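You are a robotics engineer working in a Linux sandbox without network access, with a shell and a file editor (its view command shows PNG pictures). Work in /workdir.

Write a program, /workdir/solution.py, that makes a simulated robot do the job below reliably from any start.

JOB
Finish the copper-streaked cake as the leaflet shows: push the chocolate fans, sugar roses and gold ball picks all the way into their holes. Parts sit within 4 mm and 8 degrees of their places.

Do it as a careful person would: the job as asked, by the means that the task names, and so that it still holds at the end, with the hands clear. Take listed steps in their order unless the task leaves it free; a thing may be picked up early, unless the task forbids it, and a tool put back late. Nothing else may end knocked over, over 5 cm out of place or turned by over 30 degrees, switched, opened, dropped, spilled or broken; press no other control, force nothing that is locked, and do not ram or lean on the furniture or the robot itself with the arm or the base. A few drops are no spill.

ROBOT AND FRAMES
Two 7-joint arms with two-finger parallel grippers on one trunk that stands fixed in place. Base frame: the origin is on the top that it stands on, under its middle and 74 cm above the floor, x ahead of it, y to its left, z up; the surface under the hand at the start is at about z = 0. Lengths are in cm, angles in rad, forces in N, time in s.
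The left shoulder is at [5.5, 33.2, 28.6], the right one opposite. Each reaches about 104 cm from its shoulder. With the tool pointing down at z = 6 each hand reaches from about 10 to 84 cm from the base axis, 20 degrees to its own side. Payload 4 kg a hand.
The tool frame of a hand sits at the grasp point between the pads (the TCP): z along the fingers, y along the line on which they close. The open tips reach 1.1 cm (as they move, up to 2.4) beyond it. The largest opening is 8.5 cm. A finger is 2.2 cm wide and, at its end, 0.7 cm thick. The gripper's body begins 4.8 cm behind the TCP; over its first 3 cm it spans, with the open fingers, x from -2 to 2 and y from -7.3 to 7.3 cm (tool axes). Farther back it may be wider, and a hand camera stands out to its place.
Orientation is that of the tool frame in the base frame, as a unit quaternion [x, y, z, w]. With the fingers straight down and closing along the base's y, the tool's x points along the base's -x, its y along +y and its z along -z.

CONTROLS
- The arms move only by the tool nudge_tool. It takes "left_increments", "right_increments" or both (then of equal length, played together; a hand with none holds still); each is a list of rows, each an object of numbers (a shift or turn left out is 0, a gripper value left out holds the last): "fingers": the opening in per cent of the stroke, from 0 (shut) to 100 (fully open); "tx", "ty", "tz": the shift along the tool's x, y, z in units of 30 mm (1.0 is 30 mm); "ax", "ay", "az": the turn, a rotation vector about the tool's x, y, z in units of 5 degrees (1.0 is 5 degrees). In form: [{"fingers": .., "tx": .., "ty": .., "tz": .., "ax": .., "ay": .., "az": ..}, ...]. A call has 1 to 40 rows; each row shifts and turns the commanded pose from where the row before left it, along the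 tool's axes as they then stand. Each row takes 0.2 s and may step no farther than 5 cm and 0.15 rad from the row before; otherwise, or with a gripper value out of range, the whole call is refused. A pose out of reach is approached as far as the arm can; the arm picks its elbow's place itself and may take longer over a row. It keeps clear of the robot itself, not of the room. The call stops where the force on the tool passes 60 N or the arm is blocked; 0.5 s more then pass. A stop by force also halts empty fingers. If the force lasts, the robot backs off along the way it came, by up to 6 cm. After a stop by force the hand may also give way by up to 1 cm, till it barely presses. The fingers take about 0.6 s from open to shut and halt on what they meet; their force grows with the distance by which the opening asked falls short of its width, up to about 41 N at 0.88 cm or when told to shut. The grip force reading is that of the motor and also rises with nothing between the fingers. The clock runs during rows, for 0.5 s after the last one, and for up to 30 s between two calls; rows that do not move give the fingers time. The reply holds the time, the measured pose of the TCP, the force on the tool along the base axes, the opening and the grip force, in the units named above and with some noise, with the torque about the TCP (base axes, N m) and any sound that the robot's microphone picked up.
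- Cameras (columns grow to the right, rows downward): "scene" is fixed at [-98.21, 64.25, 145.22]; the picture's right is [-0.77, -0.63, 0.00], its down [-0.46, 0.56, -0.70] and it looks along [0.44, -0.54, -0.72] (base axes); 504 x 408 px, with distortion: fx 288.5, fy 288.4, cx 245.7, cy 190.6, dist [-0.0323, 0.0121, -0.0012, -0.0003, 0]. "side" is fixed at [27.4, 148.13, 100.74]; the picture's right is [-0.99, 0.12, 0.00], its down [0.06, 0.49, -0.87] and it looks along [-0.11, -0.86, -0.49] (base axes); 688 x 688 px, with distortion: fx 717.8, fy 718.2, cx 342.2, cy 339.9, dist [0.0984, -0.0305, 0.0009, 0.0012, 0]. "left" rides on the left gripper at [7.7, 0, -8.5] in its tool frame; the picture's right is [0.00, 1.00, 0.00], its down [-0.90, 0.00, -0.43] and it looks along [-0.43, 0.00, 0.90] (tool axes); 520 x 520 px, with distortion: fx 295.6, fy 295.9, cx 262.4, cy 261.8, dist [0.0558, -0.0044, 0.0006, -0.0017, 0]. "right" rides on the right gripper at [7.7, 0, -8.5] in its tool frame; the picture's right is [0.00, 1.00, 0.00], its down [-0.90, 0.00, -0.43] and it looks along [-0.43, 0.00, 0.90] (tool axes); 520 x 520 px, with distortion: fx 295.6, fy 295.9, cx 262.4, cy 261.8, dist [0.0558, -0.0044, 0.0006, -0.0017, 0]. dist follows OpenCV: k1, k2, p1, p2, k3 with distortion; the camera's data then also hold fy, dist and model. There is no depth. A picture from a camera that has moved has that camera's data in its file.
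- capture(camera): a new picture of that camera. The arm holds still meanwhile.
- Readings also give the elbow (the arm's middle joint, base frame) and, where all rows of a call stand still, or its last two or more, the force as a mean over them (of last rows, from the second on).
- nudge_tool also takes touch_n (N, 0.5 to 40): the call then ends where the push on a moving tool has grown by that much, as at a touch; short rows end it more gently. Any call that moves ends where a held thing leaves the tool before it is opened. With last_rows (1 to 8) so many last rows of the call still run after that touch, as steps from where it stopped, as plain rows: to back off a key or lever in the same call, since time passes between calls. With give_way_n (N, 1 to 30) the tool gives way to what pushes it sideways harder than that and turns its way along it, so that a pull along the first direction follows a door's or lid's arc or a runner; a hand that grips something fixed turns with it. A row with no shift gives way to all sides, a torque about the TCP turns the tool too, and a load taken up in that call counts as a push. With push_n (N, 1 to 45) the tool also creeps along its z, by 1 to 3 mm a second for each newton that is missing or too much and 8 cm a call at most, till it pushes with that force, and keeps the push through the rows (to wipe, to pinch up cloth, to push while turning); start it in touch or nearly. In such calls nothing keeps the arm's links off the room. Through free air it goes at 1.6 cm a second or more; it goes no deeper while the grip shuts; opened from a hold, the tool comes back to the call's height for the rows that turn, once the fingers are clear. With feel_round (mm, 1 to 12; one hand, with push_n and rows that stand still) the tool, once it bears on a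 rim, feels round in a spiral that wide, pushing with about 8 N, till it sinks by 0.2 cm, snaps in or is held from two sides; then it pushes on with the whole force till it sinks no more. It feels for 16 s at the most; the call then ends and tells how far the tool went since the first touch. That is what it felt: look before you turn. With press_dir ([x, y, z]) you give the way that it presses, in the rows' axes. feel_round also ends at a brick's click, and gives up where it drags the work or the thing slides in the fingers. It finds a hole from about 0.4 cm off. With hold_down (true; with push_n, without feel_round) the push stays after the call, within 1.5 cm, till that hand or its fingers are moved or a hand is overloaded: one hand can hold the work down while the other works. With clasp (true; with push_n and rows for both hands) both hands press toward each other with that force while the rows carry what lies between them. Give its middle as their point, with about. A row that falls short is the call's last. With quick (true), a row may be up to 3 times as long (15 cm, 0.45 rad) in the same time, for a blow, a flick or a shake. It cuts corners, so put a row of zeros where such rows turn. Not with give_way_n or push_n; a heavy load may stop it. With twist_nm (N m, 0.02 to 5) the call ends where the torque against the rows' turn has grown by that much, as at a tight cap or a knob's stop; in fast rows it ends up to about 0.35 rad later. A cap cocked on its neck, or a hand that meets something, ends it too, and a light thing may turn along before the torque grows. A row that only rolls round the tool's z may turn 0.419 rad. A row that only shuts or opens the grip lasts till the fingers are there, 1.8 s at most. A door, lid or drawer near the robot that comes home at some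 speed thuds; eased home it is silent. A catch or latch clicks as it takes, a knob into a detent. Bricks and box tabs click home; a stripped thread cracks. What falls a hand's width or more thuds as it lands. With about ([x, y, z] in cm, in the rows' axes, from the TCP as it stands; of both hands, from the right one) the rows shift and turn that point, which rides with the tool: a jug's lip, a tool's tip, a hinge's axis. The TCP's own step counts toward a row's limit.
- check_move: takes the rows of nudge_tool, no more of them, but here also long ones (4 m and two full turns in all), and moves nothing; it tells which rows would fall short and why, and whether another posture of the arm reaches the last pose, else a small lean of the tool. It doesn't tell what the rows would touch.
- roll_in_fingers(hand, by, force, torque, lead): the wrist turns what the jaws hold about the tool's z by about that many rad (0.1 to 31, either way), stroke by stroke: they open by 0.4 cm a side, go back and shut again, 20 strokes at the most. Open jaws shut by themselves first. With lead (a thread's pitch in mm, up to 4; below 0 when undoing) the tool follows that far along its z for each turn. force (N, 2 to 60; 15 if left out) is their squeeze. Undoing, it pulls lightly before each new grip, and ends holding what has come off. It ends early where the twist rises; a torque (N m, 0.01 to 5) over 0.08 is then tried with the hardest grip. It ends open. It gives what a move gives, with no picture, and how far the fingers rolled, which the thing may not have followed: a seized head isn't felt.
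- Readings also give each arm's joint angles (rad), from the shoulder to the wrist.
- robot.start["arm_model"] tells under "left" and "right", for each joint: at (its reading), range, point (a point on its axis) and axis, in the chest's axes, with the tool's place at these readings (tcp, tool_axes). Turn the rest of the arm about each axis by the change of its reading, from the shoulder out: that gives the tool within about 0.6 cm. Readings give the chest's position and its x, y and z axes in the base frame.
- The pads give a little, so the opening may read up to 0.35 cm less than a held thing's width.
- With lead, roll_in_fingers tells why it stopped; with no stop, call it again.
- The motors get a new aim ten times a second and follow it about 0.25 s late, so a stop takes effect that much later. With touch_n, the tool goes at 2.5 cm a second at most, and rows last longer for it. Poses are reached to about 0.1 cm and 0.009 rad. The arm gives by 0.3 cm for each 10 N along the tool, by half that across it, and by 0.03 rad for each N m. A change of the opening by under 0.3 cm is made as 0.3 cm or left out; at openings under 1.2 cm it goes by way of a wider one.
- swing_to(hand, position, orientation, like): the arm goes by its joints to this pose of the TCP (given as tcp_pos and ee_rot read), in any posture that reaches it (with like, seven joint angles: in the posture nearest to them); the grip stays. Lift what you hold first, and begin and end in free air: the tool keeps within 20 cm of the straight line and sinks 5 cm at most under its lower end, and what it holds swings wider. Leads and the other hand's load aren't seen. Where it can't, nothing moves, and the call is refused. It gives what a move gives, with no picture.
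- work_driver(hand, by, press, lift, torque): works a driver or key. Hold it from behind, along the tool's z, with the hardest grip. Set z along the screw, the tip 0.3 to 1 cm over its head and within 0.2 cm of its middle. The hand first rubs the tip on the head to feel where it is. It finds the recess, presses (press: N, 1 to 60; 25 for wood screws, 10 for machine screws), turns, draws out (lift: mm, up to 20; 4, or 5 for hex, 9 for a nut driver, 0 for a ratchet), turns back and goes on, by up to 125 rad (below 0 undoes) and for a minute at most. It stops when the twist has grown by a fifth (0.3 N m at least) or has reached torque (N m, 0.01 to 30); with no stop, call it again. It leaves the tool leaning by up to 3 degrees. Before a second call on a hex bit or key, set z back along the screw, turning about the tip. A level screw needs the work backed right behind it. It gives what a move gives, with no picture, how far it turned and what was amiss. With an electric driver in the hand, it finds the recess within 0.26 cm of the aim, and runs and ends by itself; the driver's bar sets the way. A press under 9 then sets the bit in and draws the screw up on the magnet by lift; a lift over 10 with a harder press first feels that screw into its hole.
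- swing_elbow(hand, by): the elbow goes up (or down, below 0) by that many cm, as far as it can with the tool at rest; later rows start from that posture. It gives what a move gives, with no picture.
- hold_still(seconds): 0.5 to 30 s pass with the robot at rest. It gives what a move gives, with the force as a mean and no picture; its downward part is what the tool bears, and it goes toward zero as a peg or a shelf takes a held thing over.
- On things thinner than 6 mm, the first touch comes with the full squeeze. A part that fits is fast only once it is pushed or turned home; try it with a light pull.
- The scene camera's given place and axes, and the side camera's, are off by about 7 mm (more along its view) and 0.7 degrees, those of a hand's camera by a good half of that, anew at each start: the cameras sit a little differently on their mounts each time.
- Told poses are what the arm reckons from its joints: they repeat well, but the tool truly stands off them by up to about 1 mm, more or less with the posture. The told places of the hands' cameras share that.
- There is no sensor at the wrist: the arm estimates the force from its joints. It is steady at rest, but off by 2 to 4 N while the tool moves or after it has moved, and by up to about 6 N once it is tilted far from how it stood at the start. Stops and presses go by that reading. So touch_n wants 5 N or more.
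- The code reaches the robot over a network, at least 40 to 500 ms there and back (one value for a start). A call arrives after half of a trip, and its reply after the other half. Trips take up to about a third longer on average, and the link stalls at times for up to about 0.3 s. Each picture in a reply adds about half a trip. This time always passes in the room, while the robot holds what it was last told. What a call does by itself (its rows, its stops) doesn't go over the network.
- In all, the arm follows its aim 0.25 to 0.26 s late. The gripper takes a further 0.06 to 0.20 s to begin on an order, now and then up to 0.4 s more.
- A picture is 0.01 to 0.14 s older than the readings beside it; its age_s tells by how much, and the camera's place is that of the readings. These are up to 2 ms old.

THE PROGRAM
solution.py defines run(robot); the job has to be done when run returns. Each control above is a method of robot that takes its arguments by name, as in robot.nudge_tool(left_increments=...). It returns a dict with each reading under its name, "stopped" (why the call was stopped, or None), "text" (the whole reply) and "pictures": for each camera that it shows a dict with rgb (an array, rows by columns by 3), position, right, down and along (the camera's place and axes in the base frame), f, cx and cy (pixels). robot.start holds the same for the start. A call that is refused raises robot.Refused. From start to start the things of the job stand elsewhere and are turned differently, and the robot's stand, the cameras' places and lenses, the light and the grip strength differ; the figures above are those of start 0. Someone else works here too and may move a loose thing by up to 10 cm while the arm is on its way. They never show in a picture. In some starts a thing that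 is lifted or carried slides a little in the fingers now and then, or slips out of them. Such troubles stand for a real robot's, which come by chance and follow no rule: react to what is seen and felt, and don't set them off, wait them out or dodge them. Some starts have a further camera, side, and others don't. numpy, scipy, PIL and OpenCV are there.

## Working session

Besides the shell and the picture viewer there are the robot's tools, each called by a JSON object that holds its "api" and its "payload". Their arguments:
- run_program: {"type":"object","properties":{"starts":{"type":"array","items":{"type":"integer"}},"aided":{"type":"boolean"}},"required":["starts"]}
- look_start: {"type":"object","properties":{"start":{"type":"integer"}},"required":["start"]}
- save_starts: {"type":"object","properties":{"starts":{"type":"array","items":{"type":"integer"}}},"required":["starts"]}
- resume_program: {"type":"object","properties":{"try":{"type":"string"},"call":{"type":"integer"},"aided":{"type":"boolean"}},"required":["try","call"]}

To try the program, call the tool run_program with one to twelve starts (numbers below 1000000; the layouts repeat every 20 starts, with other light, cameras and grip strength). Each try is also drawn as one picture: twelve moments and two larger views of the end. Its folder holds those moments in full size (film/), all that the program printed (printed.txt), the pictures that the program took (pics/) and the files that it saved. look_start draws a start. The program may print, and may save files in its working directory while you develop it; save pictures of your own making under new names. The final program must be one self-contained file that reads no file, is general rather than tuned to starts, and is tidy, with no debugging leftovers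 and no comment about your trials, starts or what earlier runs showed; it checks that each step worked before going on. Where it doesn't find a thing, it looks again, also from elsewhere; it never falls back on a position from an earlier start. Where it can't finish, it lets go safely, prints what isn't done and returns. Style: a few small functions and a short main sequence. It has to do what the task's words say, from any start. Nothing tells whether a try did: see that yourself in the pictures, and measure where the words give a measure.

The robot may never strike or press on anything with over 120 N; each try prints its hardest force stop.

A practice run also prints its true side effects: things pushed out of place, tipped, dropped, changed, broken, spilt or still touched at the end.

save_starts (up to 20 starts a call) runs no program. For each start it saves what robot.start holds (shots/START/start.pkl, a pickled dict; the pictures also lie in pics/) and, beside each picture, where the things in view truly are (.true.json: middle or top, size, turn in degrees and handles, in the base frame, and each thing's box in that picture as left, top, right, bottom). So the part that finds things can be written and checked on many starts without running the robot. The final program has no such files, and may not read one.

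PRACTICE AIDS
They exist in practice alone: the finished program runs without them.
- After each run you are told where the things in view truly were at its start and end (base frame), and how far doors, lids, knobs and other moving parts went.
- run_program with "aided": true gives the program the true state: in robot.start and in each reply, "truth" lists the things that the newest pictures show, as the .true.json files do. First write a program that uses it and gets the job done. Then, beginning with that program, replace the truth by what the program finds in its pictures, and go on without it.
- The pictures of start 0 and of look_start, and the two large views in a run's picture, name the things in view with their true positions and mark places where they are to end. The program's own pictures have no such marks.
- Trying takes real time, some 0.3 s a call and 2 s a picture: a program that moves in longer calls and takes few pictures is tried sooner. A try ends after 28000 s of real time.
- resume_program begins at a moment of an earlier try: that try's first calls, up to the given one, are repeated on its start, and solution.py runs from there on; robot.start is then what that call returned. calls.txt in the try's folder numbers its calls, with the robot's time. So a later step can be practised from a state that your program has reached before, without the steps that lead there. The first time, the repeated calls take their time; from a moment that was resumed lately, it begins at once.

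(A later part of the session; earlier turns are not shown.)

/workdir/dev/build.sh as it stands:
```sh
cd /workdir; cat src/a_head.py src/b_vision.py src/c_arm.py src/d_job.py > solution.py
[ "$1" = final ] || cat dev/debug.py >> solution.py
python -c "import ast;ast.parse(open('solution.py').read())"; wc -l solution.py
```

```bash
cd /workdir && cat src/c_arm.py && sed -n 1,330p src/d_job.py
```

```text
# ---------------------------------------------------------------- arms

class Arm:
    """Moves one hand through poses, each a position and a matrix of tool axes."""

    def __init__(self, robot, hand):
        self.robot, self.hand, self.reply = robot, hand, robot.start
        joints = robot.start["arm_model"][hand]["point"]
        self.shoulder = np.add(robot.start["chest position"], joints[1])
        self.mount, self.gains = np.zeros(6), 1.0
        self.holding = None

    @property
    def position(self):
        return np.array(self.reply[self.hand + "_tcp_pos"])

    @property
    def axes(self):
        return Rotation.from_quat(self.reply[self.hand + "_ee_rot"]).as_matrix()

    @property
    def force(self):
        return np.array(self.reply[self.hand + "_wrist_force"])

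    def call(self, control, **arguments):
        try:
            self.reply = control(**arguments)
        except self.robot.Refused as refusal:
            raise Trouble(f"a call was refused: {refusal}")

    def view(self, picture):
        return View(picture, self.mount, self.gains)

    def look(self):
        return self.view(self.robot.capture(camera=self.hand)["pictures"][self.hand])

    def wrist(self, position, axes):
        """The wrist's place, from the shoulder."""
        return position - 31 * axes[:, 2] - self.shoulder

    def chart(self, position, axes):
        """Position, lean and yaw; the yaw is counted so as not to cross the last joint's stop."""
        lean = turn_between(-Z, axes[:, 2])
        stop = azimuth(self.wrist(position, axes))
        yaw = azimuth(-spin(-lean) @ axes[:, 0])
        return np.r_[position, lean, stop - (stop - yaw) % 360]

    def rows(self, poses, step):
        rows, position, axes = [], self.position, self.axes
        for pose in poses:
            start, end = self.chart(position, axes), self.chart(*pose)
            change = end - start
            turn = np.linalg.norm(change[3:6]) + abs(change[6])
            count = int(max(np.linalg.norm(change[:3]) / step, turn / 7.5)) + 1
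            for point in np.linspace(start, end, count + 1)[1:]:
                next_axes = spin(point[3:6]) @ facing(point[6])
                shift = axes.T @ (point[:3] - position) / 3
                twist = Rotation.from_matrix(axes.T @ next_axes).as_rotvec(degrees=True) / 5
                rows.append(dict(zip(ROW_KEYS, map(float, [*shift, *twist]))))
                position, axes = point[:3], next_axes
        return rows

    def play(self, rows, **options):
        self.call(self.robot.nudge_tool, **{self.hand + "_increments": rows}, **options)
        if self.holding and self.reply[self.hand + "_width"] < self.holding.ask + 0.13:
            self.holding = None
            raise Slipped("the part is not in the fingers")

    def move(self, *poses, step=4.0):
        """Goes through the poses and makes sure of having reached the last."""
        rows = self.rows(poses, step)
        for first in range(0, len(rows), 40):
            self.play(rows[first:first + 40])
            if self.reply["stopped"]:
                reason = self.reply["stopped"]
                self.play([{}] * 4)
                raise Trouble(reason)
        position, axes = poses[-1]
        if distance(self.position, position) > 1.0 or np.abs(self.axes - axes).max() > 0.08:
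            raise Trouble("a pose is out of reach")

    def creep(self, poses, normal, limit):
        """Goes from pose to pose. Returns whether the force along the normal kept to the limit."""
        for pose in poses:
            self.move(pose, step=0.35)
            if self.force @ normal > limit:
                return False
        return True

    def feel_down(self, depth):
        """Goes straight down until something is touched, by that depth at most."""
        self.play(self.rows([(self.position - depth * Z, self.axes)], 0.2), touch_n=7)

    def travel(self, position, axes):
        """Straight up, across over everything, and straight down to the pose."""
        height = max(TRAVEL_HEIGHT, position[2])
        self.move((np.r_[self.position[:2], height], self.axes),
                  (np.r_[position[:2], height], axes), (position, axes))

    def untwist(self):
        """Unwinds the shoulder, which winds up as the hand goes to and fro."""
        self.travel(np.r_[self.shoulder[:2] + UPRIGHT_REACH, TRAVEL_HEIGHT], facing(-180))
        heading = np.radians(azimuth(UPRIGHT_REACH))
        try:
            self.call(self.robot.swing_elbow, hand=self.hand, by=40)
            angles = self.reply[self.hand + "_joint angles"]
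            self.call(self.robot.swing_to, hand=self.hand,
                      position=self.reply[self.hand + "_tcp_pos"],
                      orientation=self.reply[self.hand + "_ee_rot"],
                      like=[-float(heading), 0.0, 0.0, angles[3], 0.0, angles[5], angles[6]])
        except Trouble as trouble:
            print(f"The arm's posture stays as it is: {trouble}")

    def open(self, width):
        self.holding = None
        self.play([{"fingers": 100 * width / STROKE}, {}, {}])

    def take(self, kind):
        """Grips a part and draws it gently straight up."""
        self.open(kind.ask)
        self.holding = kind
        self.play([{}])
        self.move((self.position + 3 * Z, self.axes), step=0.5)


# ---------------------------------------------------------------- the cake

class Cake:
    """Where the middle of the cake's top is, how the cake is turned, and what it carries."""

    def __init__(self, centre):
        self.centre, self.yaw, self.filled = centre, 0.0, []

    def mouth(self, site):
        return self.centre + spin(self.yaw * Z) @ site.hole

    def normal(self, site):
        return Z if site in TOP_SITES else unit((self.mouth(site) - self.centre) * [1, 1, 0])

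    def head(self, site):
        return self.mouth(site) + (site.kind.length - HOLE_DEPTH) * self.normal(site)

    def match(self, view, within):
        """The open holes of the top that a view shows, as (site, point)."""
        pairs = []
        for hole in find_holes(view, self.centre, Z, 9.0):
            site = min(TOP_SITES, key=lambda site: distance(self.mouth(site), hole))
            if distance(self.mouth(site), hole) < within and site not in self.filled:
                pairs.append((site, hole))
        return pairs

    def follow(self, pairs):
        """The turntable runs freely, so the yaw is taken anew from the holes in sight."""
        def arm(point):
            return complex(*(point - self.centre)[:2])

        turns = [arm(hole) * arm(self.mouth(site)).conjugate() for site, hole in pairs]
        self.yaw += np.angle(sum(turns), deg=True)


def find_yaw(view, cake):
    """The yaw at which the leaflet's holes and the parts set so far fit the marks on the icing."""
    icing = has_colour(view.picture["rgb"] * np.float32(view.gains), "cake")
    marks = cv2.GaussianBlur(np.float32(~icing), (0, 0), 4)
    offsets = np.array([cake.head(site) if site in cake.filled else cake.mouth(site)
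                        for site in TOP_SITES]) - cake.centre
    fits = []
    for turn in range(360):
        pixels = view.project(cake.centre + offsets @ spin(turn * Z).T)
        fits.append(np.sqrt(ndimage.map_coordinates(marks, pixels.T[::-1], order=1)).sum())
    return wrap(cake.yaw + np.argmax(ndimage.gaussian_filter1d(fits, 3, mode="wrap")))


def locate_cake(left, cake):
    """Looks straight down on the cake for its middle and its yaw."""
    for _ in range(4):
        left.travel(*viewpoint(cake.centre, facing(-180, -10), 24))
        view = left.look()
        found = find_cake(view, cake.centre[2])
        if not found:
            raise Trouble("the cake is not in sight")
        middle = found[0][1]
        shift = distance(middle, cake.centre)
        if shift > 0.5:
            cake.centre = middle
        if shift < 1.5:
            break
    cake.yaw = find_yaw(view, cake)
    cake.follow(cake.match(view, 1.0))


def calibrate(left, cake):
    """Solves for the camera's mount and the cake's pose, from the fingertips and the holes.

    It begins with the shut fingers at the station, and then views the holes from all round.
    """
    left.move((cake.centre + STATION + FINGERTIP * Z, facing(-180)))
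    own = left.look()
    corner = left.position + left.axes @ FINGER_CORNER
    corner_pixel = own.project(find_stem(own, corner, -Z, FINGER_THICKNESS)[0])
    sightings = []

    def misfit(guess):
        left.mount, cake.centre, cake.yaw = guess[:6], guess[6:9], guess[9]
        gaps = [left.view(picture).project(np.array([cake.mouth(site) for site in sites])) - pixels
                for picture, sites, pixels in sightings]
        gaps.append([8 * (left.view(own.picture).project(corner) - corner_pixel)])
        return np.r_[np.concatenate(gaps).ravel(), 0.4 * left.mount]

    left.travel(*viewpoint(cake.centre, facing(-180), 20))
    for lean in [(-180, 0, 0), (-90, 0, 0), (-90, 25, 0), (-180, 0, 25), (-180, 30, 0),
                 (-180, 0, -25), (-270, 25, 0), (-270, 0, 0)]:
        left.move(viewpoint(cake.centre, facing(*lean), 20))
        view = left.look()
        pairs = cake.match(view, 1.7)
        if len(pairs) >= 4:
            sites, holes = zip(*pairs)
            sightings.append((view.picture, sites, view.project(np.array(holes))))
            best = least_squares(misfit, np.r_[left.mount, cake.centre, cake.yaw], loss="soft_l1").x
            error = np.abs(misfit(best)).mean()
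    if len(sightings) < 5 or error > 1.0:
        raise Trouble("the cake's holes do not match the leaflet")


def turn_cake(left, cake, yaw):
    """Presses the shut fingertips on the turntable's rim and leads it round to that yaw."""
    def on_rim(angle, lift):
        axes = facing(angle - 180, 20)
        corner = cake.centre + spin(angle * Z) @ [RIM_RADIUS, 0, lift - RIM_DROP]
        return corner - axes @ [FINGER_HALF_WIDTH, 0, FINGERTIP], axes

    for _ in range(6):
        locate_cake(left, cake)
        stroke = np.clip(wrap(yaw - cake.yaw), -85, 85)
        if abs(stroke) < 8:
            return
        angles = RIM_AZIMUTH + stroke * np.linspace(-0.5, 0.5, int(abs(stroke) / 5) + 2)
        left.open(0)
        left.travel(*on_rim(angles[0], 1.2))
        left.feel_down(1.7)
        left.play(left.rows([on_rim(angle, 0) for angle in angles[1:]], 4.0), push_n=10)
        left.move(on_rim(angles[-1], 3))
    raise Trouble("the turntable does not follow")


# ---------------------------------------------------------------- taking a part

# point: where it is to be gripped; heading: of a fan's top edge.
Part = namedtuple("Part", "kind point heading")


def scan(left, reach):
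    """Pictures of the table along a line in front of the left arm."""
    pictures = []
    for y in (60, 30, 0):
        left.travel(np.array([reach, y, TRAVEL_HEIGHT]), facing(-180))
        pictures.append(left.look().picture)
    return pictures


def find_parts(view, kind, centre, normal, span):
    """Parts of a kind about a point and at its height, as (score, Part), the clearest first."""
    if kind is FAN:
        return [(0.6, Part(kind, point - FAN_CORNER * Z, heading))
                for point, heading in find_fans(view, centre + FAN_CORNER * Z, span)]
    return [(score, Part(kind, view.on_plane(point, centre, Z), None))
            for score, point in find_heads(view, kind, centre, normal, span)]


def take_stock(left, cake, pictures):
    """The parts that stand in the racks."""
    seen, stock = [], []
    for view in map(left.view, pictures):
        for kind in (FAN, LARGE, SMALL, PINK, WHITE):
            height = cake.centre[2] + RACK_FLOOR + kind.length
            seen += find_parts(view, kind, np.r_[view.origin[:2] - [3, 0], height], Z, 20)
    for score, part in sorted(seen, key=lambda item: -item[0]):
        off_cake = distance(part.point[:2], cake.centre[:2]) > RIM_RADIUS + 2
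        if score > 0.4 and off_cake and all(distance(part.point, o.point) > 2.5 for o in stock):
            stock.append(part)
    return stock


def choose_part(left, cake, kind, stock):
    """The next part of a kind. If none is known, the table is searched from several lines."""
    for reach in (20, 28, 36):
        if all(part.kind is not kind for part in stock):
            stock[:] = take_stock(left, cake, scan(left, reach))
    parts = [part for part in stock if part.kind is kind]
    if not parts:
        raise Lacking(f"no {kind.name} stands ready")
    return max(parts, key=lambda part: distance(part.point, left.shoulder))


def grip_point(kind):
    return (FINGERTIP - kind.inset) * Z


def grasp_axes(left, cake, site, part):
    """Upright and turned as for setting; leaning for the cake's side or close to the shoulder."""
    if site in SIDE_SITES or np.linalg.norm(left.wrist(part.point + Z, facing(0))) < 25.5:
        return facing(azimuth(left.shoulder - part.point), 15)
    yaw = site.yaw + cake.yaw
    if part.kind is FAN:
        yaw = part.heading + 180 * round((yaw - part.heading) / 180)
    return facing(yaw)


def pick(left, cake, site, part):
    """Takes a part out of its rack. Returns how it should lie in the fingers."""
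    kind = part.kind

    def over(lift):
        axes = grasp_axes(left, cake, site, part)
        return part.point + lift * Z - axes @ grip_point(kind), axes

    left.open(kind.width + 1.4)
    left.travel(*over(4.5))
    for higher in (7.0, 5.5, 8.5, 6.5):
        view, expected = left.look(), part.point
        found = find_parts(view, kind, expected, unit(view.origin - expected), 2.0)
        part = found[0][1] if found else part
        if found and distance(expected, part.point) < 0.6:
            break
        left.move(over(4.5 if found else higher))
    else:
        raise Missing(f"the {kind.name} is not where it was")
    left.move(over(1.5))
    left.move(over(0), step=1.0)
    left.take(kind)
    way = -left.axes[2]
    return Hold(kind, grip_point(kind) + kind.length * way, way, None)


def lay_down(left, cake):
    """Lowers a held part to the board and lets go of it."""
    reach = grip_point(left.holding) + left.holding.length * Z
    left.travel(cake.centre + LAY_BY + reach, facing(-180))
    left.feel_down(4.2)
    left.open(STROKE / 2)


def regrip(left, cake, hold):
    """Stands a fan that has slid far out on the board, and takes a deep hold of it again."""
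    axes = facing(-180) @ spin(turn_between(hold.way, Z))
    left.move((cake.centre + FOOTHOLD - axes @ hold.tip, axes))
    left.feel_down(3.5)
    left.open(hold.kind.width + 0.5)
    left.move((left.position - hold.overhang * Z, axes), step=0.5)
    left.take(hold.kind)
    return hold._replace(tip=hold.tip - hold.overhang * hold.way)


# ---------------------------------------------------------------- measuring a held part

class Hold(namedtuple("Hold", "kind tip way view")):
    """The stem's end and direction, and the left camera's view of the part, in the tool frame."""

    @property
    def head(self):
        return self.tip - self.kind.length * self.way

    @property
    def overhang(self):
        """How far the part has slid out of the fingers."""
        return (self.head - grip_point(self.kind)) @ self.way

    def slide(self, view):
        """By how many pixels the part has moved in a later view."""
        top, middle = self.view.project(np.array([self.tip, self.head]))
        scale = view.picture["f"] / distance(self.head, LENS)
        radius = scale * max(self.kind.width / 2, self.kind.crown)
        half = 4 if self.kind is FAN else 0.7 * radius
        strip = [middle[0] - half, top[1] - 4], [middle[0] + half + 1, middle[1] + radius + 4]
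        return picture_shift(self.view, view, np.round(strip).astype(int))

    def showing(self, view):
        """The same hold, with the picture of a later view."""
        later = copy(self.view)
        later.picture = view.picture
        return self._replace(view=later)

    def checked(self, view, pixels):
        if self.slide(view) > pixels:
            raise Trouble("the part has slid in the fingers")
        return self.showing(view)


class Station:
    """A spot in free air where the right camera measures what the left hand shows it."""

    def __init__(self, left, right, spot):
        """Points the right camera at the spot and sets it true on the left fingertips."""
        self.left, self.right, self.spot = left, right, spot
        self.other_spots = cycle([spot - 1.5 * X, spot + 1.5 * X, spot])
        position, axes = viewpoint(spot, facing(-90, -70), 15, off_axis=15)
        right.mount = np.zeros(6)
        right.travel(position + 12 * Z, axes)
        right.move((position, axes))
        left.open(0)
        left.travel(*self.show(FINGERTIP * Z, Z, -180))
        right.gains = white_balance([right.look().picture])
        view = right.look().seen_from(left)
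        edge = np.array([0, np.sign(view.origin[1]) * FINGER_THICKNESS, FINGERTIP])
        origin, sight = view.ray(find_stem(view, edge, Z, FINGER_HALF_WIDTH)[0])
        right.mount[:3] += view.axes.T @ (edge - origin - sight * (sight @ (edge - origin)))

    def show(self, point, way, yaw):
        """The pose that has a point of the tool frame at the spot, with that way leaning down."""
        axes = spin(-STATION_LEAN * X) @ facing(yaw) @ spin(turn_between(way, Z))
        return self.spot - axes @ point, axes

    def sight(self, guess, half_width):
        """The ray to the stem's end and the normal of its plane, in the left tool's frame."""
        view = self.right.look().seen_from(self.left)
        for slide in (0.0, 2.2):
            with suppress(Trouble):
                end, upper = find_stem(view, guess.tip + slide * guess.way, guess.way, half_width)
                return *view.ray(end), unit(np.cross(end - view.origin, upper - view.origin))
        self.spot = next(self.other_spots)
        raise Trouble("the right camera does not make out the stem")

    def measure(self, guess):
        """Shows the held part from two sides, to find how its stem lies."""
        left, (along_x, along_y) = self.left, guess.kind.stem
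        left.travel(*self.show(guess.tip, guess.way, -90))
        first_eye, _, first_normal = self.sight(guess, along_y)
        left.move(self.show(guess.tip, guess.way, -180))
        view = left.look().seen_from(left)
        eye, sight, normal = self.sight(guess, along_x)
        tip = eye + sight * (first_normal @ (first_eye - eye)) / (first_normal @ sight)
        way = unit(np.cross(first_normal, normal))
        return Hold(guess.kind, tip, way * np.sign(way @ guess.way), view)


def follow_ball(hold, view, with_stem):
    """The hold after a ball has run along the pads. Its stem, where it shows, gives its swing."""
    length, view = hold.kind.length, hold.showing(view).view
    now, before = (find_held_ball(v, hold.kind, hold.head) for v in (view, hold.view))
    head, way = hold.head + (now - before) * Z, hold.way
    if with_stem:
        end, _ = find_stem(view, head + length * way, way, hold.kind.stem[1], span=1.6)
        eye, sight = view.ray(end - 0.12 * way)  # glare makes a lit stem look longer
        across = eye + sight * (sight @ (head - eye)) - head
        way = unit(across + sight * np.sqrt(max(length ** 2 - across @ across, 0)))
    return Hold(hold.kind, head + length * way, way, view)


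# ---------------------------------------------------------------- setting a part

def setting_axes(cake, site, way):
    """The hand's axes that put a stem, lying that way in the tool frame, along the site's hole."""
    normal = cake.normal(site)
    if site in TOP_SITES:
        axes = facing(site.yaw + cake.yaw)
```

```bash
cd /workdir && sed -n 330,570p src/d_job.py; cat dev/debug.py; cat dev/res.py
```

```text
        axes = facing(site.yaw + cake.yaw)
    else:  # rolled, to keep the last joint off its stop
        axes = spin(35 * normal) @ facing(azimuth(normal), -75)
    return spin(turn_between(axes @ way, -normal)) @ axes


def side_waypoints(cake, site, pose):
    """From an upright hand over the table down to one beside a pose at the cake's side."""
    normal = cake.normal(site)
    above = np.r_[(cake.mouth(site) + 11 * normal)[:2], TRAVEL_HEIGHT]
    beside = pose[0] + 3 * normal + 5 * np.cross(Z, normal) + 2 * Z
    return (above, facing(-180)), (beside, pose[1])


def sight_hole(view, cake, site, within):
    mouth = cake.mouth(site)
    holes = find_holes(view, mouth, cake.normal(site), within)
    hole = min(holes, key=lambda hole: distance(hole, mouth), default=None)
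    if hole is None or distance(hole, mouth) > within:
        raise Missing("the hole is not in sight")
    return hole


def stem_pose(cake, site, hold, point):
    """The pose that has the stem's end at a point, lined up with the site's hole."""
    axes = setting_axes(cake, site, hold.way)
    return point - axes @ hold.tip, axes


def hover(cake, site, hold):
    """The pose with the stem before its hole, but a little aside so as not to hide it."""
    position, axes = stem_pose(cake, site, hold, cake.mouth(site) + 2.6 * cake.normal(site))
    return position - (site.kind.stem[0] + 0.2) * axes[:, 0], axes


def approach(left, cake, site, hold):
    """Brings the stem before its hole. Returns the hole's mouth as seen from there."""
    if site in TOP_SITES:
        left.travel(*hover(cake, site, hold))
        view = left.look()
        cake.follow(cake.match(view, 1.2))
        return sight_hole(view, cake, site, 0.5)
    above, beside = side_waypoints(cake, site, hover(cake, site, hold))
    left.untwist()
    left.travel(*above)
    left.move(beside)
    view = left.look()
    mouth = sight_hole(view, cake, site, 1.8)
    first_ray = view.ray(mouth)
    cake.follow([(site, mouth)])
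    left.move(hover(cake, site, hold))
    view = left.look()
    mouth = nearest_point([first_ray, view.ray(sight_hole(view, cake, site, 0.6))])
    cake.follow([(site, mouth)])
    return mouth


def line_up(left, cake, site, hold, mouth, follow):
    """Brings the stem's end up to the mouth. With follow, it allows for a ball that has slid."""
    for _ in range(4):
        view = left.look()
        if follow and site.kind in BALLS and hold.slide(view) > 0.8:
            hold = follow_ball(hold, view, with_stem=site in SIDE_SITES)
        hold = hold.checked(view, 0.8)
        for gap in (1.2, 0.4):
            left.move(stem_pose(cake, site, hold, mouth + gap * cake.normal(site)), step=0.35)
        view = left.look()
        if hold.slide(view) <= 0.8:
            return hold.showing(view)
        left.move(hover(cake, site, hold), step=1.0)
    raise Trouble("the part keeps sliding in the fingers")


def withdraw(left, cake, site):
    """Backs off along the hole's axis, and from the cake's side on up to an upright hand."""
    normal = cake.normal(site)
    height = (left.position + FINGERTIP * left.axes[:, 2] - cake.mouth(site)) @ normal
    pose = left.position + max(5.5 - height, 0) * normal, left.axes
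    left.move(pose, step=1.0)
    if site in SIDE_SITES:
        left.move(*side_waypoints(cake, site, pose)[::-1])


def insert(left, cake, site, hold, mouth):
    """Leads the stem in by small steps, and lets go where it is home or binds well inside."""
    normal = cake.normal(site)
    corner = np.array([FINGER_HALF_WIDTH, site.kind.width / 2 + FINGER_THICKNESS])
    bare = (hold.tip - FINGERTIP * Z) @ hold.way - corner @ abs(hold.way[:2])
    deepest = min(HOLE_DEPTH - 0.05, bare - 0.1)
    steps = (0.05, 0.2, 0.4, 0.7, 1.0, 1.3, 1.7, 2.1)
    depths = [depth for depth in steps if depth < deepest] + [deepest]
    poses = [stem_pose(cake, site, hold, mouth - depth * normal) for depth in depths]
    free = left.force @ normal
    for stage in (poses[:3], poses[3:4]):
        if not left.creep(stage, normal, free + 3.5):
            raise Trouble("the stem meets resistance")
        entered = hold.checked(left.look(), 2.5)
    left.creep(poses[4:], normal, free + 4.5)
    entered.checked(left.look(), 15)
    left.open(site.kind.width + 0.45)
    left.move((left.position + 4 * normal, left.axes), step=1.0)


def misplacement(view, cake, site):
    """How far the part at a site is seen off its place, across the line of sight."""
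    origin, sight = view.ray(cake.head(site))
    found = find_parts(view, site.kind, cake.head(site), -sight, 1.9)
    return np.linalg.norm(np.cross(found[0][1].point - origin, sight)) if found else np.inf


def push_home(left, cake, site):
    """Pushes the part in with the shut fingertips. Returns whether they got all the way."""
    normal, axes = cake.normal(site), setting_axes(cake, site, Z)
    home = cake.head(site) + (site.kind.crown + FINGERTIP - 0.1) * normal
    back = normal - 0.3 * Z * (site in SIDE_SITES)  # a rising push lifts a stem that droops
    left.move((home + 2.5 * back, axes))
    left.open(0)
    gaps = (2.0, 1.7, 1.4, 1.15, 0.9, 0.65, 0.45, 0.3, 0.2, 0.1, 0.0)
    left.creep([(home + gap * back, axes) for gap in gaps], normal, left.force @ normal + 5)
    shortfall = (left.position - home) @ normal
    left.move((home + 3 * normal, axes), step=1.0)
    left.open(site.kind.width + 0.45)
    return shortfall < 0.25


def see_home(left, cake, site):
    """Looks at the part just set and pushes it on if need be. Returns whether it sits home.

    On top its weight takes it the rest of the way; in the cake's side it always needs a push.
    """
    driven = site in TOP_SITES
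    for _ in range(5):
        off = misplacement(left.look(), cake, site)
        if driven and off < 0.45:
            return True
        if off < np.inf:
            driven = push_home(left, cake, site)
        else:
            left.move((left.position + 1.0 * cake.normal(site), left.axes))
    return False


def set_part(left, station, cake, site, hold):
    """Measures the held part and sets it, beginning anew whenever a step goes amiss."""
    for attempt in range(10):
        try:
            hold = station.measure(hold)
            if site.kind is FAN and hold.overhang > 1.6:
                hold = regrip(left, cake, hold)
                hold = station.measure(hold)
            try:
                mouth = approach(left, cake, site, hold)
                hold = line_up(left, cake, site, hold, mouth, site in SIDE_SITES or attempt > 1)
                insert(left, cake, site, hold, mouth)
                cake.filled.append(site)
                return see_home(left, cake, site)
            finally:
                withdraw(left, cake, site)
        except Trouble as trouble:
            if not left.holding:
                raise
            print(f"{site.kind.name}: {trouble}; trying again")
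            if isinstance(trouble, Missing):
                locate_cake(left, cake)
    lay_down(left, cake)
    return False


def fill(left, station, cake, site, stock):
    """Fetches a part for a site and sets it. Returns whether it was seen sitting home."""
    for _ in range(6):
        try:
            part = choose_part(left, cake, site.kind, stock)
            hold = pick(left, cake, site, part)
            stock[:] = [other for other in stock if other is not part]
            return set_part(left, station, cake, site, hold)
        except Trouble as trouble:
            print(f"{site.kind.name}: {trouble}")
            if left.holding:
                lay_down(left, cake)
            if site in cake.filled or isinstance(trouble, Lacking):
                break
            if isinstance(trouble, Missing):
                stock.clear()
    return False


# ---------------------------------------------------------------- the main sequence

def prepare(left, right):
    """Finds the cake and the parts, and sets both cameras true."""
    right.travel(RIGHT_ASIDE, facing(-90))
    for reach in (20, 32, 44):
        try:
            pictures = scan(left, reach)
            left.gains = white_balance(pictures)
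            found = [top for p in pictures for top in find_cake(left.view(p), CAKE_HEIGHT)]
            if not found:
                raise Missing("the cake is not in sight")
            cake = Cake(max(found, key=lambda top: top[0])[1])
            locate_cake(left, cake)
            station = Station(left, right, cake.centre + STATION)
            calibrate(left, cake)
            return cake, station, take_stock(left, cake, pictures)
        except Trouble as trouble:
            print(trouble)
    raise Trouble("the work could not be sighted")


def clear(arm):
    try:
        arm.move((np.r_[arm.position[:2], TRAVEL_HEIGHT], arm.axes))
    except Trouble as trouble:
        print(f"The {arm.hand} hand is not clear: {trouble}")


def run(robot):
    left, right = Arm(robot, "left"), Arm(robot, "right")
    done = []
    try:
        cake, station, stock = prepare(left, right)
        first_yaw = cake.yaw
        done += [site for site in TOP_SITES if fill(left, station, cake, site, stock)]
        turn_cake(left, cake, SIDE_AZIMUTH - azimuth(np.sum([s.hole for s in SIDE_SITES], axis=0)))
        done += [site for site in SIDE_SITES if fill(left, station, cake, site, stock)]
        turn_cake(left, cake, first_yaw)
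    except Trouble as trouble:
        print(f"Stopped early: {trouble}")
    clear(left)
    clear(right)
    for number, site in enumerate(LEAFLET, 1):
        if site not in done:
            print(f"Not done: part {number} of the leaflet, a {site.kind.name}")

# ---- development logging (not part of the final program)
import pickle as _pk, sys as _sys, time as _time, traceback as _tb
np.set_printoptions(precision=2,suppress=True,linewidth=170)
_LOG=[];_S={'truth':None,'t':0};_MOV=[]
_look=Arm.look
def _look2(self):
    L=_S['left'];p0=L.position;v=_look(self)
    _LOG.append(dict(fn=_sys._getframe(1).f_code.co_name,hand=self.hand,pic=v.picture,mount=np.array(self.mount),gains=self.gains,t=_S['t'],p0=p0,p=L.position,R=L.axes,site=_S.get('site'),truth=_S['truth'],cake=(_S['cake'].centre.copy(),_S['cake'].yaw) if 'cake' in _S else None));return v
Arm.look=_look2
_play=Arm.play
def _play2(self,rows,**k):
    if self.hand=='left':_S['left']=self
    try:_play(self,rows,**k)
    finally:
        _S['t']=self.reply['time'];_S['truth']=self.reply.get('truth');fn=_sys._getframe(2).f_code.co_name
        _MOV.append(dict(t=_S['t'],fn=fn,hand=self.hand,site=_S.get('site'),p=self.position,R=self.axes,F=self.force,w=self.reply[self.hand+'_width'],g=self.reply[self.hand+'_grasp_force'],truth=_S['truth'],stopped=self.reply['stopped'],q=np.array(self.reply[self.hand+'_joint angles'])))
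        if fn=='creep':_p('%.1f'%(self.force@_S['cake'].normal(LEAFLET[_S['site']])))
        e=[l for l in self.reply['text'].split('\n') if not l.startswith(('left_','right_','left joints','right joints','time','chest','head pan','truth'))]
        if e and not k and 'out of reach' not in str(e): print('  !!',_S['t'],fn,str(e)[:160])
Arm.play=_play2
_untwist=Arm.untwist
def _untwist2(self):
    q=np.array(self.reply[self.hand+'_joint angles']);t=self.reply['time'];_untwist(self);_p('UNTWIST',q,'->',np.array(self.reply[self.hand+'_joint angles']),round(self.reply['time']-t,1),self.reply['stopped'])
Arm.untwist=_untwist2
def _near(p):
    T=[t for t in _S['truth'] or [] if 'size' in t and 'cake' not in t['name'] and 'turnt' not in t['name']]
    return min(T,key=lambda t:np.linalg.norm(np.array(t['centre'])-p)) if T else None
def _wrap(name,after=None,before=None):
    f=globals()[name]
    def g(*a,**k):
        if before: before(*a)
        r=f(*a,**k)
        if after: after(r,*a)
        return r
    globals()[name]=g
_OUT=open('trace.txt','w')
_print=print
def print(*a,**k):
    _print(*a,**k,file=_OUT);_OUT.flush()
    if _sys._getframe(1).f_code.co_name not in('_p','<lambda>','_untwist2'):_print(f"[#{_S.get('site')} t{_S['t']:.0f}]",*a,**k)
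def _p(*a): print(*a,end=' ')
_wrap('calibrate',lambda r,l,c:print('cal',l.mount,c.centre,round(c.yaw,2),l.gains))
def _wrapm(c,name,after):
    f=getattr(c,name)
    def g(*a,**k):
        r=f(*a,**k);after(r,*a);return r
    setattr(c,name,g)
_wrapm(Station,'__init__',lambda r,s,l,ri,sp:print('station',ri.mount[:3],ri.gains))
_wrap('take_stock',lambda r,*a:print('stock',[(p.kind.name[:2],*p.point[:2].round(1).tolist()) for p in r]))
_wrap('locate_cake',lambda r,l,c:print('cake',c.centre,round(c.yaw,1)),lambda l,c:_S.update(cake=c))
def _fill(l,r,c,site,st): _S['site']=LEAFLET.index(site);_p(f"#{_S['site']} t{_S['t']:.0f}")
_wrap('fill',lambda *a:print(),_fill)
_wrap('pick',lambda r,*a:_S.update(h0=r))
def _insp(h,st,g):
    l=st.left;h0=_S['h0'];_p('| tip',h.tip-h0.tip,'tilt',turn_between(h0.way,h.way)[:2].round(1),'N',l.reply['left_grasp_force'])
    _LOG[-1]['hold']=(h.tip,h.way)
_wrapm(Station,'measure',_insp)
_wrap('follow_ball',lambda h,g,*a:_p('FOLLOW',h.tip-g.tip,'tilt',turn_between(g.way,h.way)[:2].round(1)))
_wrap('approach',lambda r,l,c,s,h:_p('hole',r-c.mouth(s),'yaw %.1f'%c.yaw))
_wrap('picture_shift',lambda r,*a:_p('<%.1f>'%r))
def _mis(r,v,c,s):
    t=_near(c.mouth(s));_p('off %.2f'%r,*((t['centre'],t['tilt']) if t else ()))
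_wrap('misplacement',_mis)
_wrap('push_home',lambda r,*a:_p('PUSH',r))
_wrap('regrip',lambda r,*a:_p('REGRIP'))
_run=run
def run(robot):
    try:_run(robot)
    except Exception:_tb.print_exc(file=_sys.stdout)
    finally:
        for e in _LOG: e['pic']=dict(e['pic'],rgb=cv2.imencode('.png',e['pic']['rgb'])[1])
        _pk.dump(_LOG,open('log.pkl','wb'));_pk.dump(_MOV,open('mov.pkl','wb'));_OUT.close()
"""Judge runs from the logged truth: last seen pose of each part relative to the cake."""
exec(open('/workdir/dev/lg.py').read())
for run in sys.argv[1:]:
    M=pickle.load(open(f'/workdir/runs/{run}/mov.pkl','rb'))
    F=max(np.linalg.norm(m['F']) for m in M if m['fn'] in('creep',))
    t=open(f'/workdir/runs/{run}/trace.txt').read()
    print(run,'t',M[-1]['t'],'maxF insert %.1f'%F,'follow',t.count('FOLLOW'),'retry',t.count('trying again'),'push',t.count('PUSH'),'notdone',t.count('Not done'))
```

```bash
cd /workdir && sh dev/build.sh && tail -5 solution.py
```

```text
1130 solution.py
    try:_run(robot)
    except Exception:_tb.print_exc(file=_sys.stdout)
    finally:
        for e in _LOG: e['pic']=dict(e['pic'],rgb=cv2.imencode('.png',e['pic']['rgb'])[1])
        _pk.dump(_LOG,open('log.pkl','wb'));_pk.dump(_MOV,open('mov.pkl','wb'));_OUT.close()
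```

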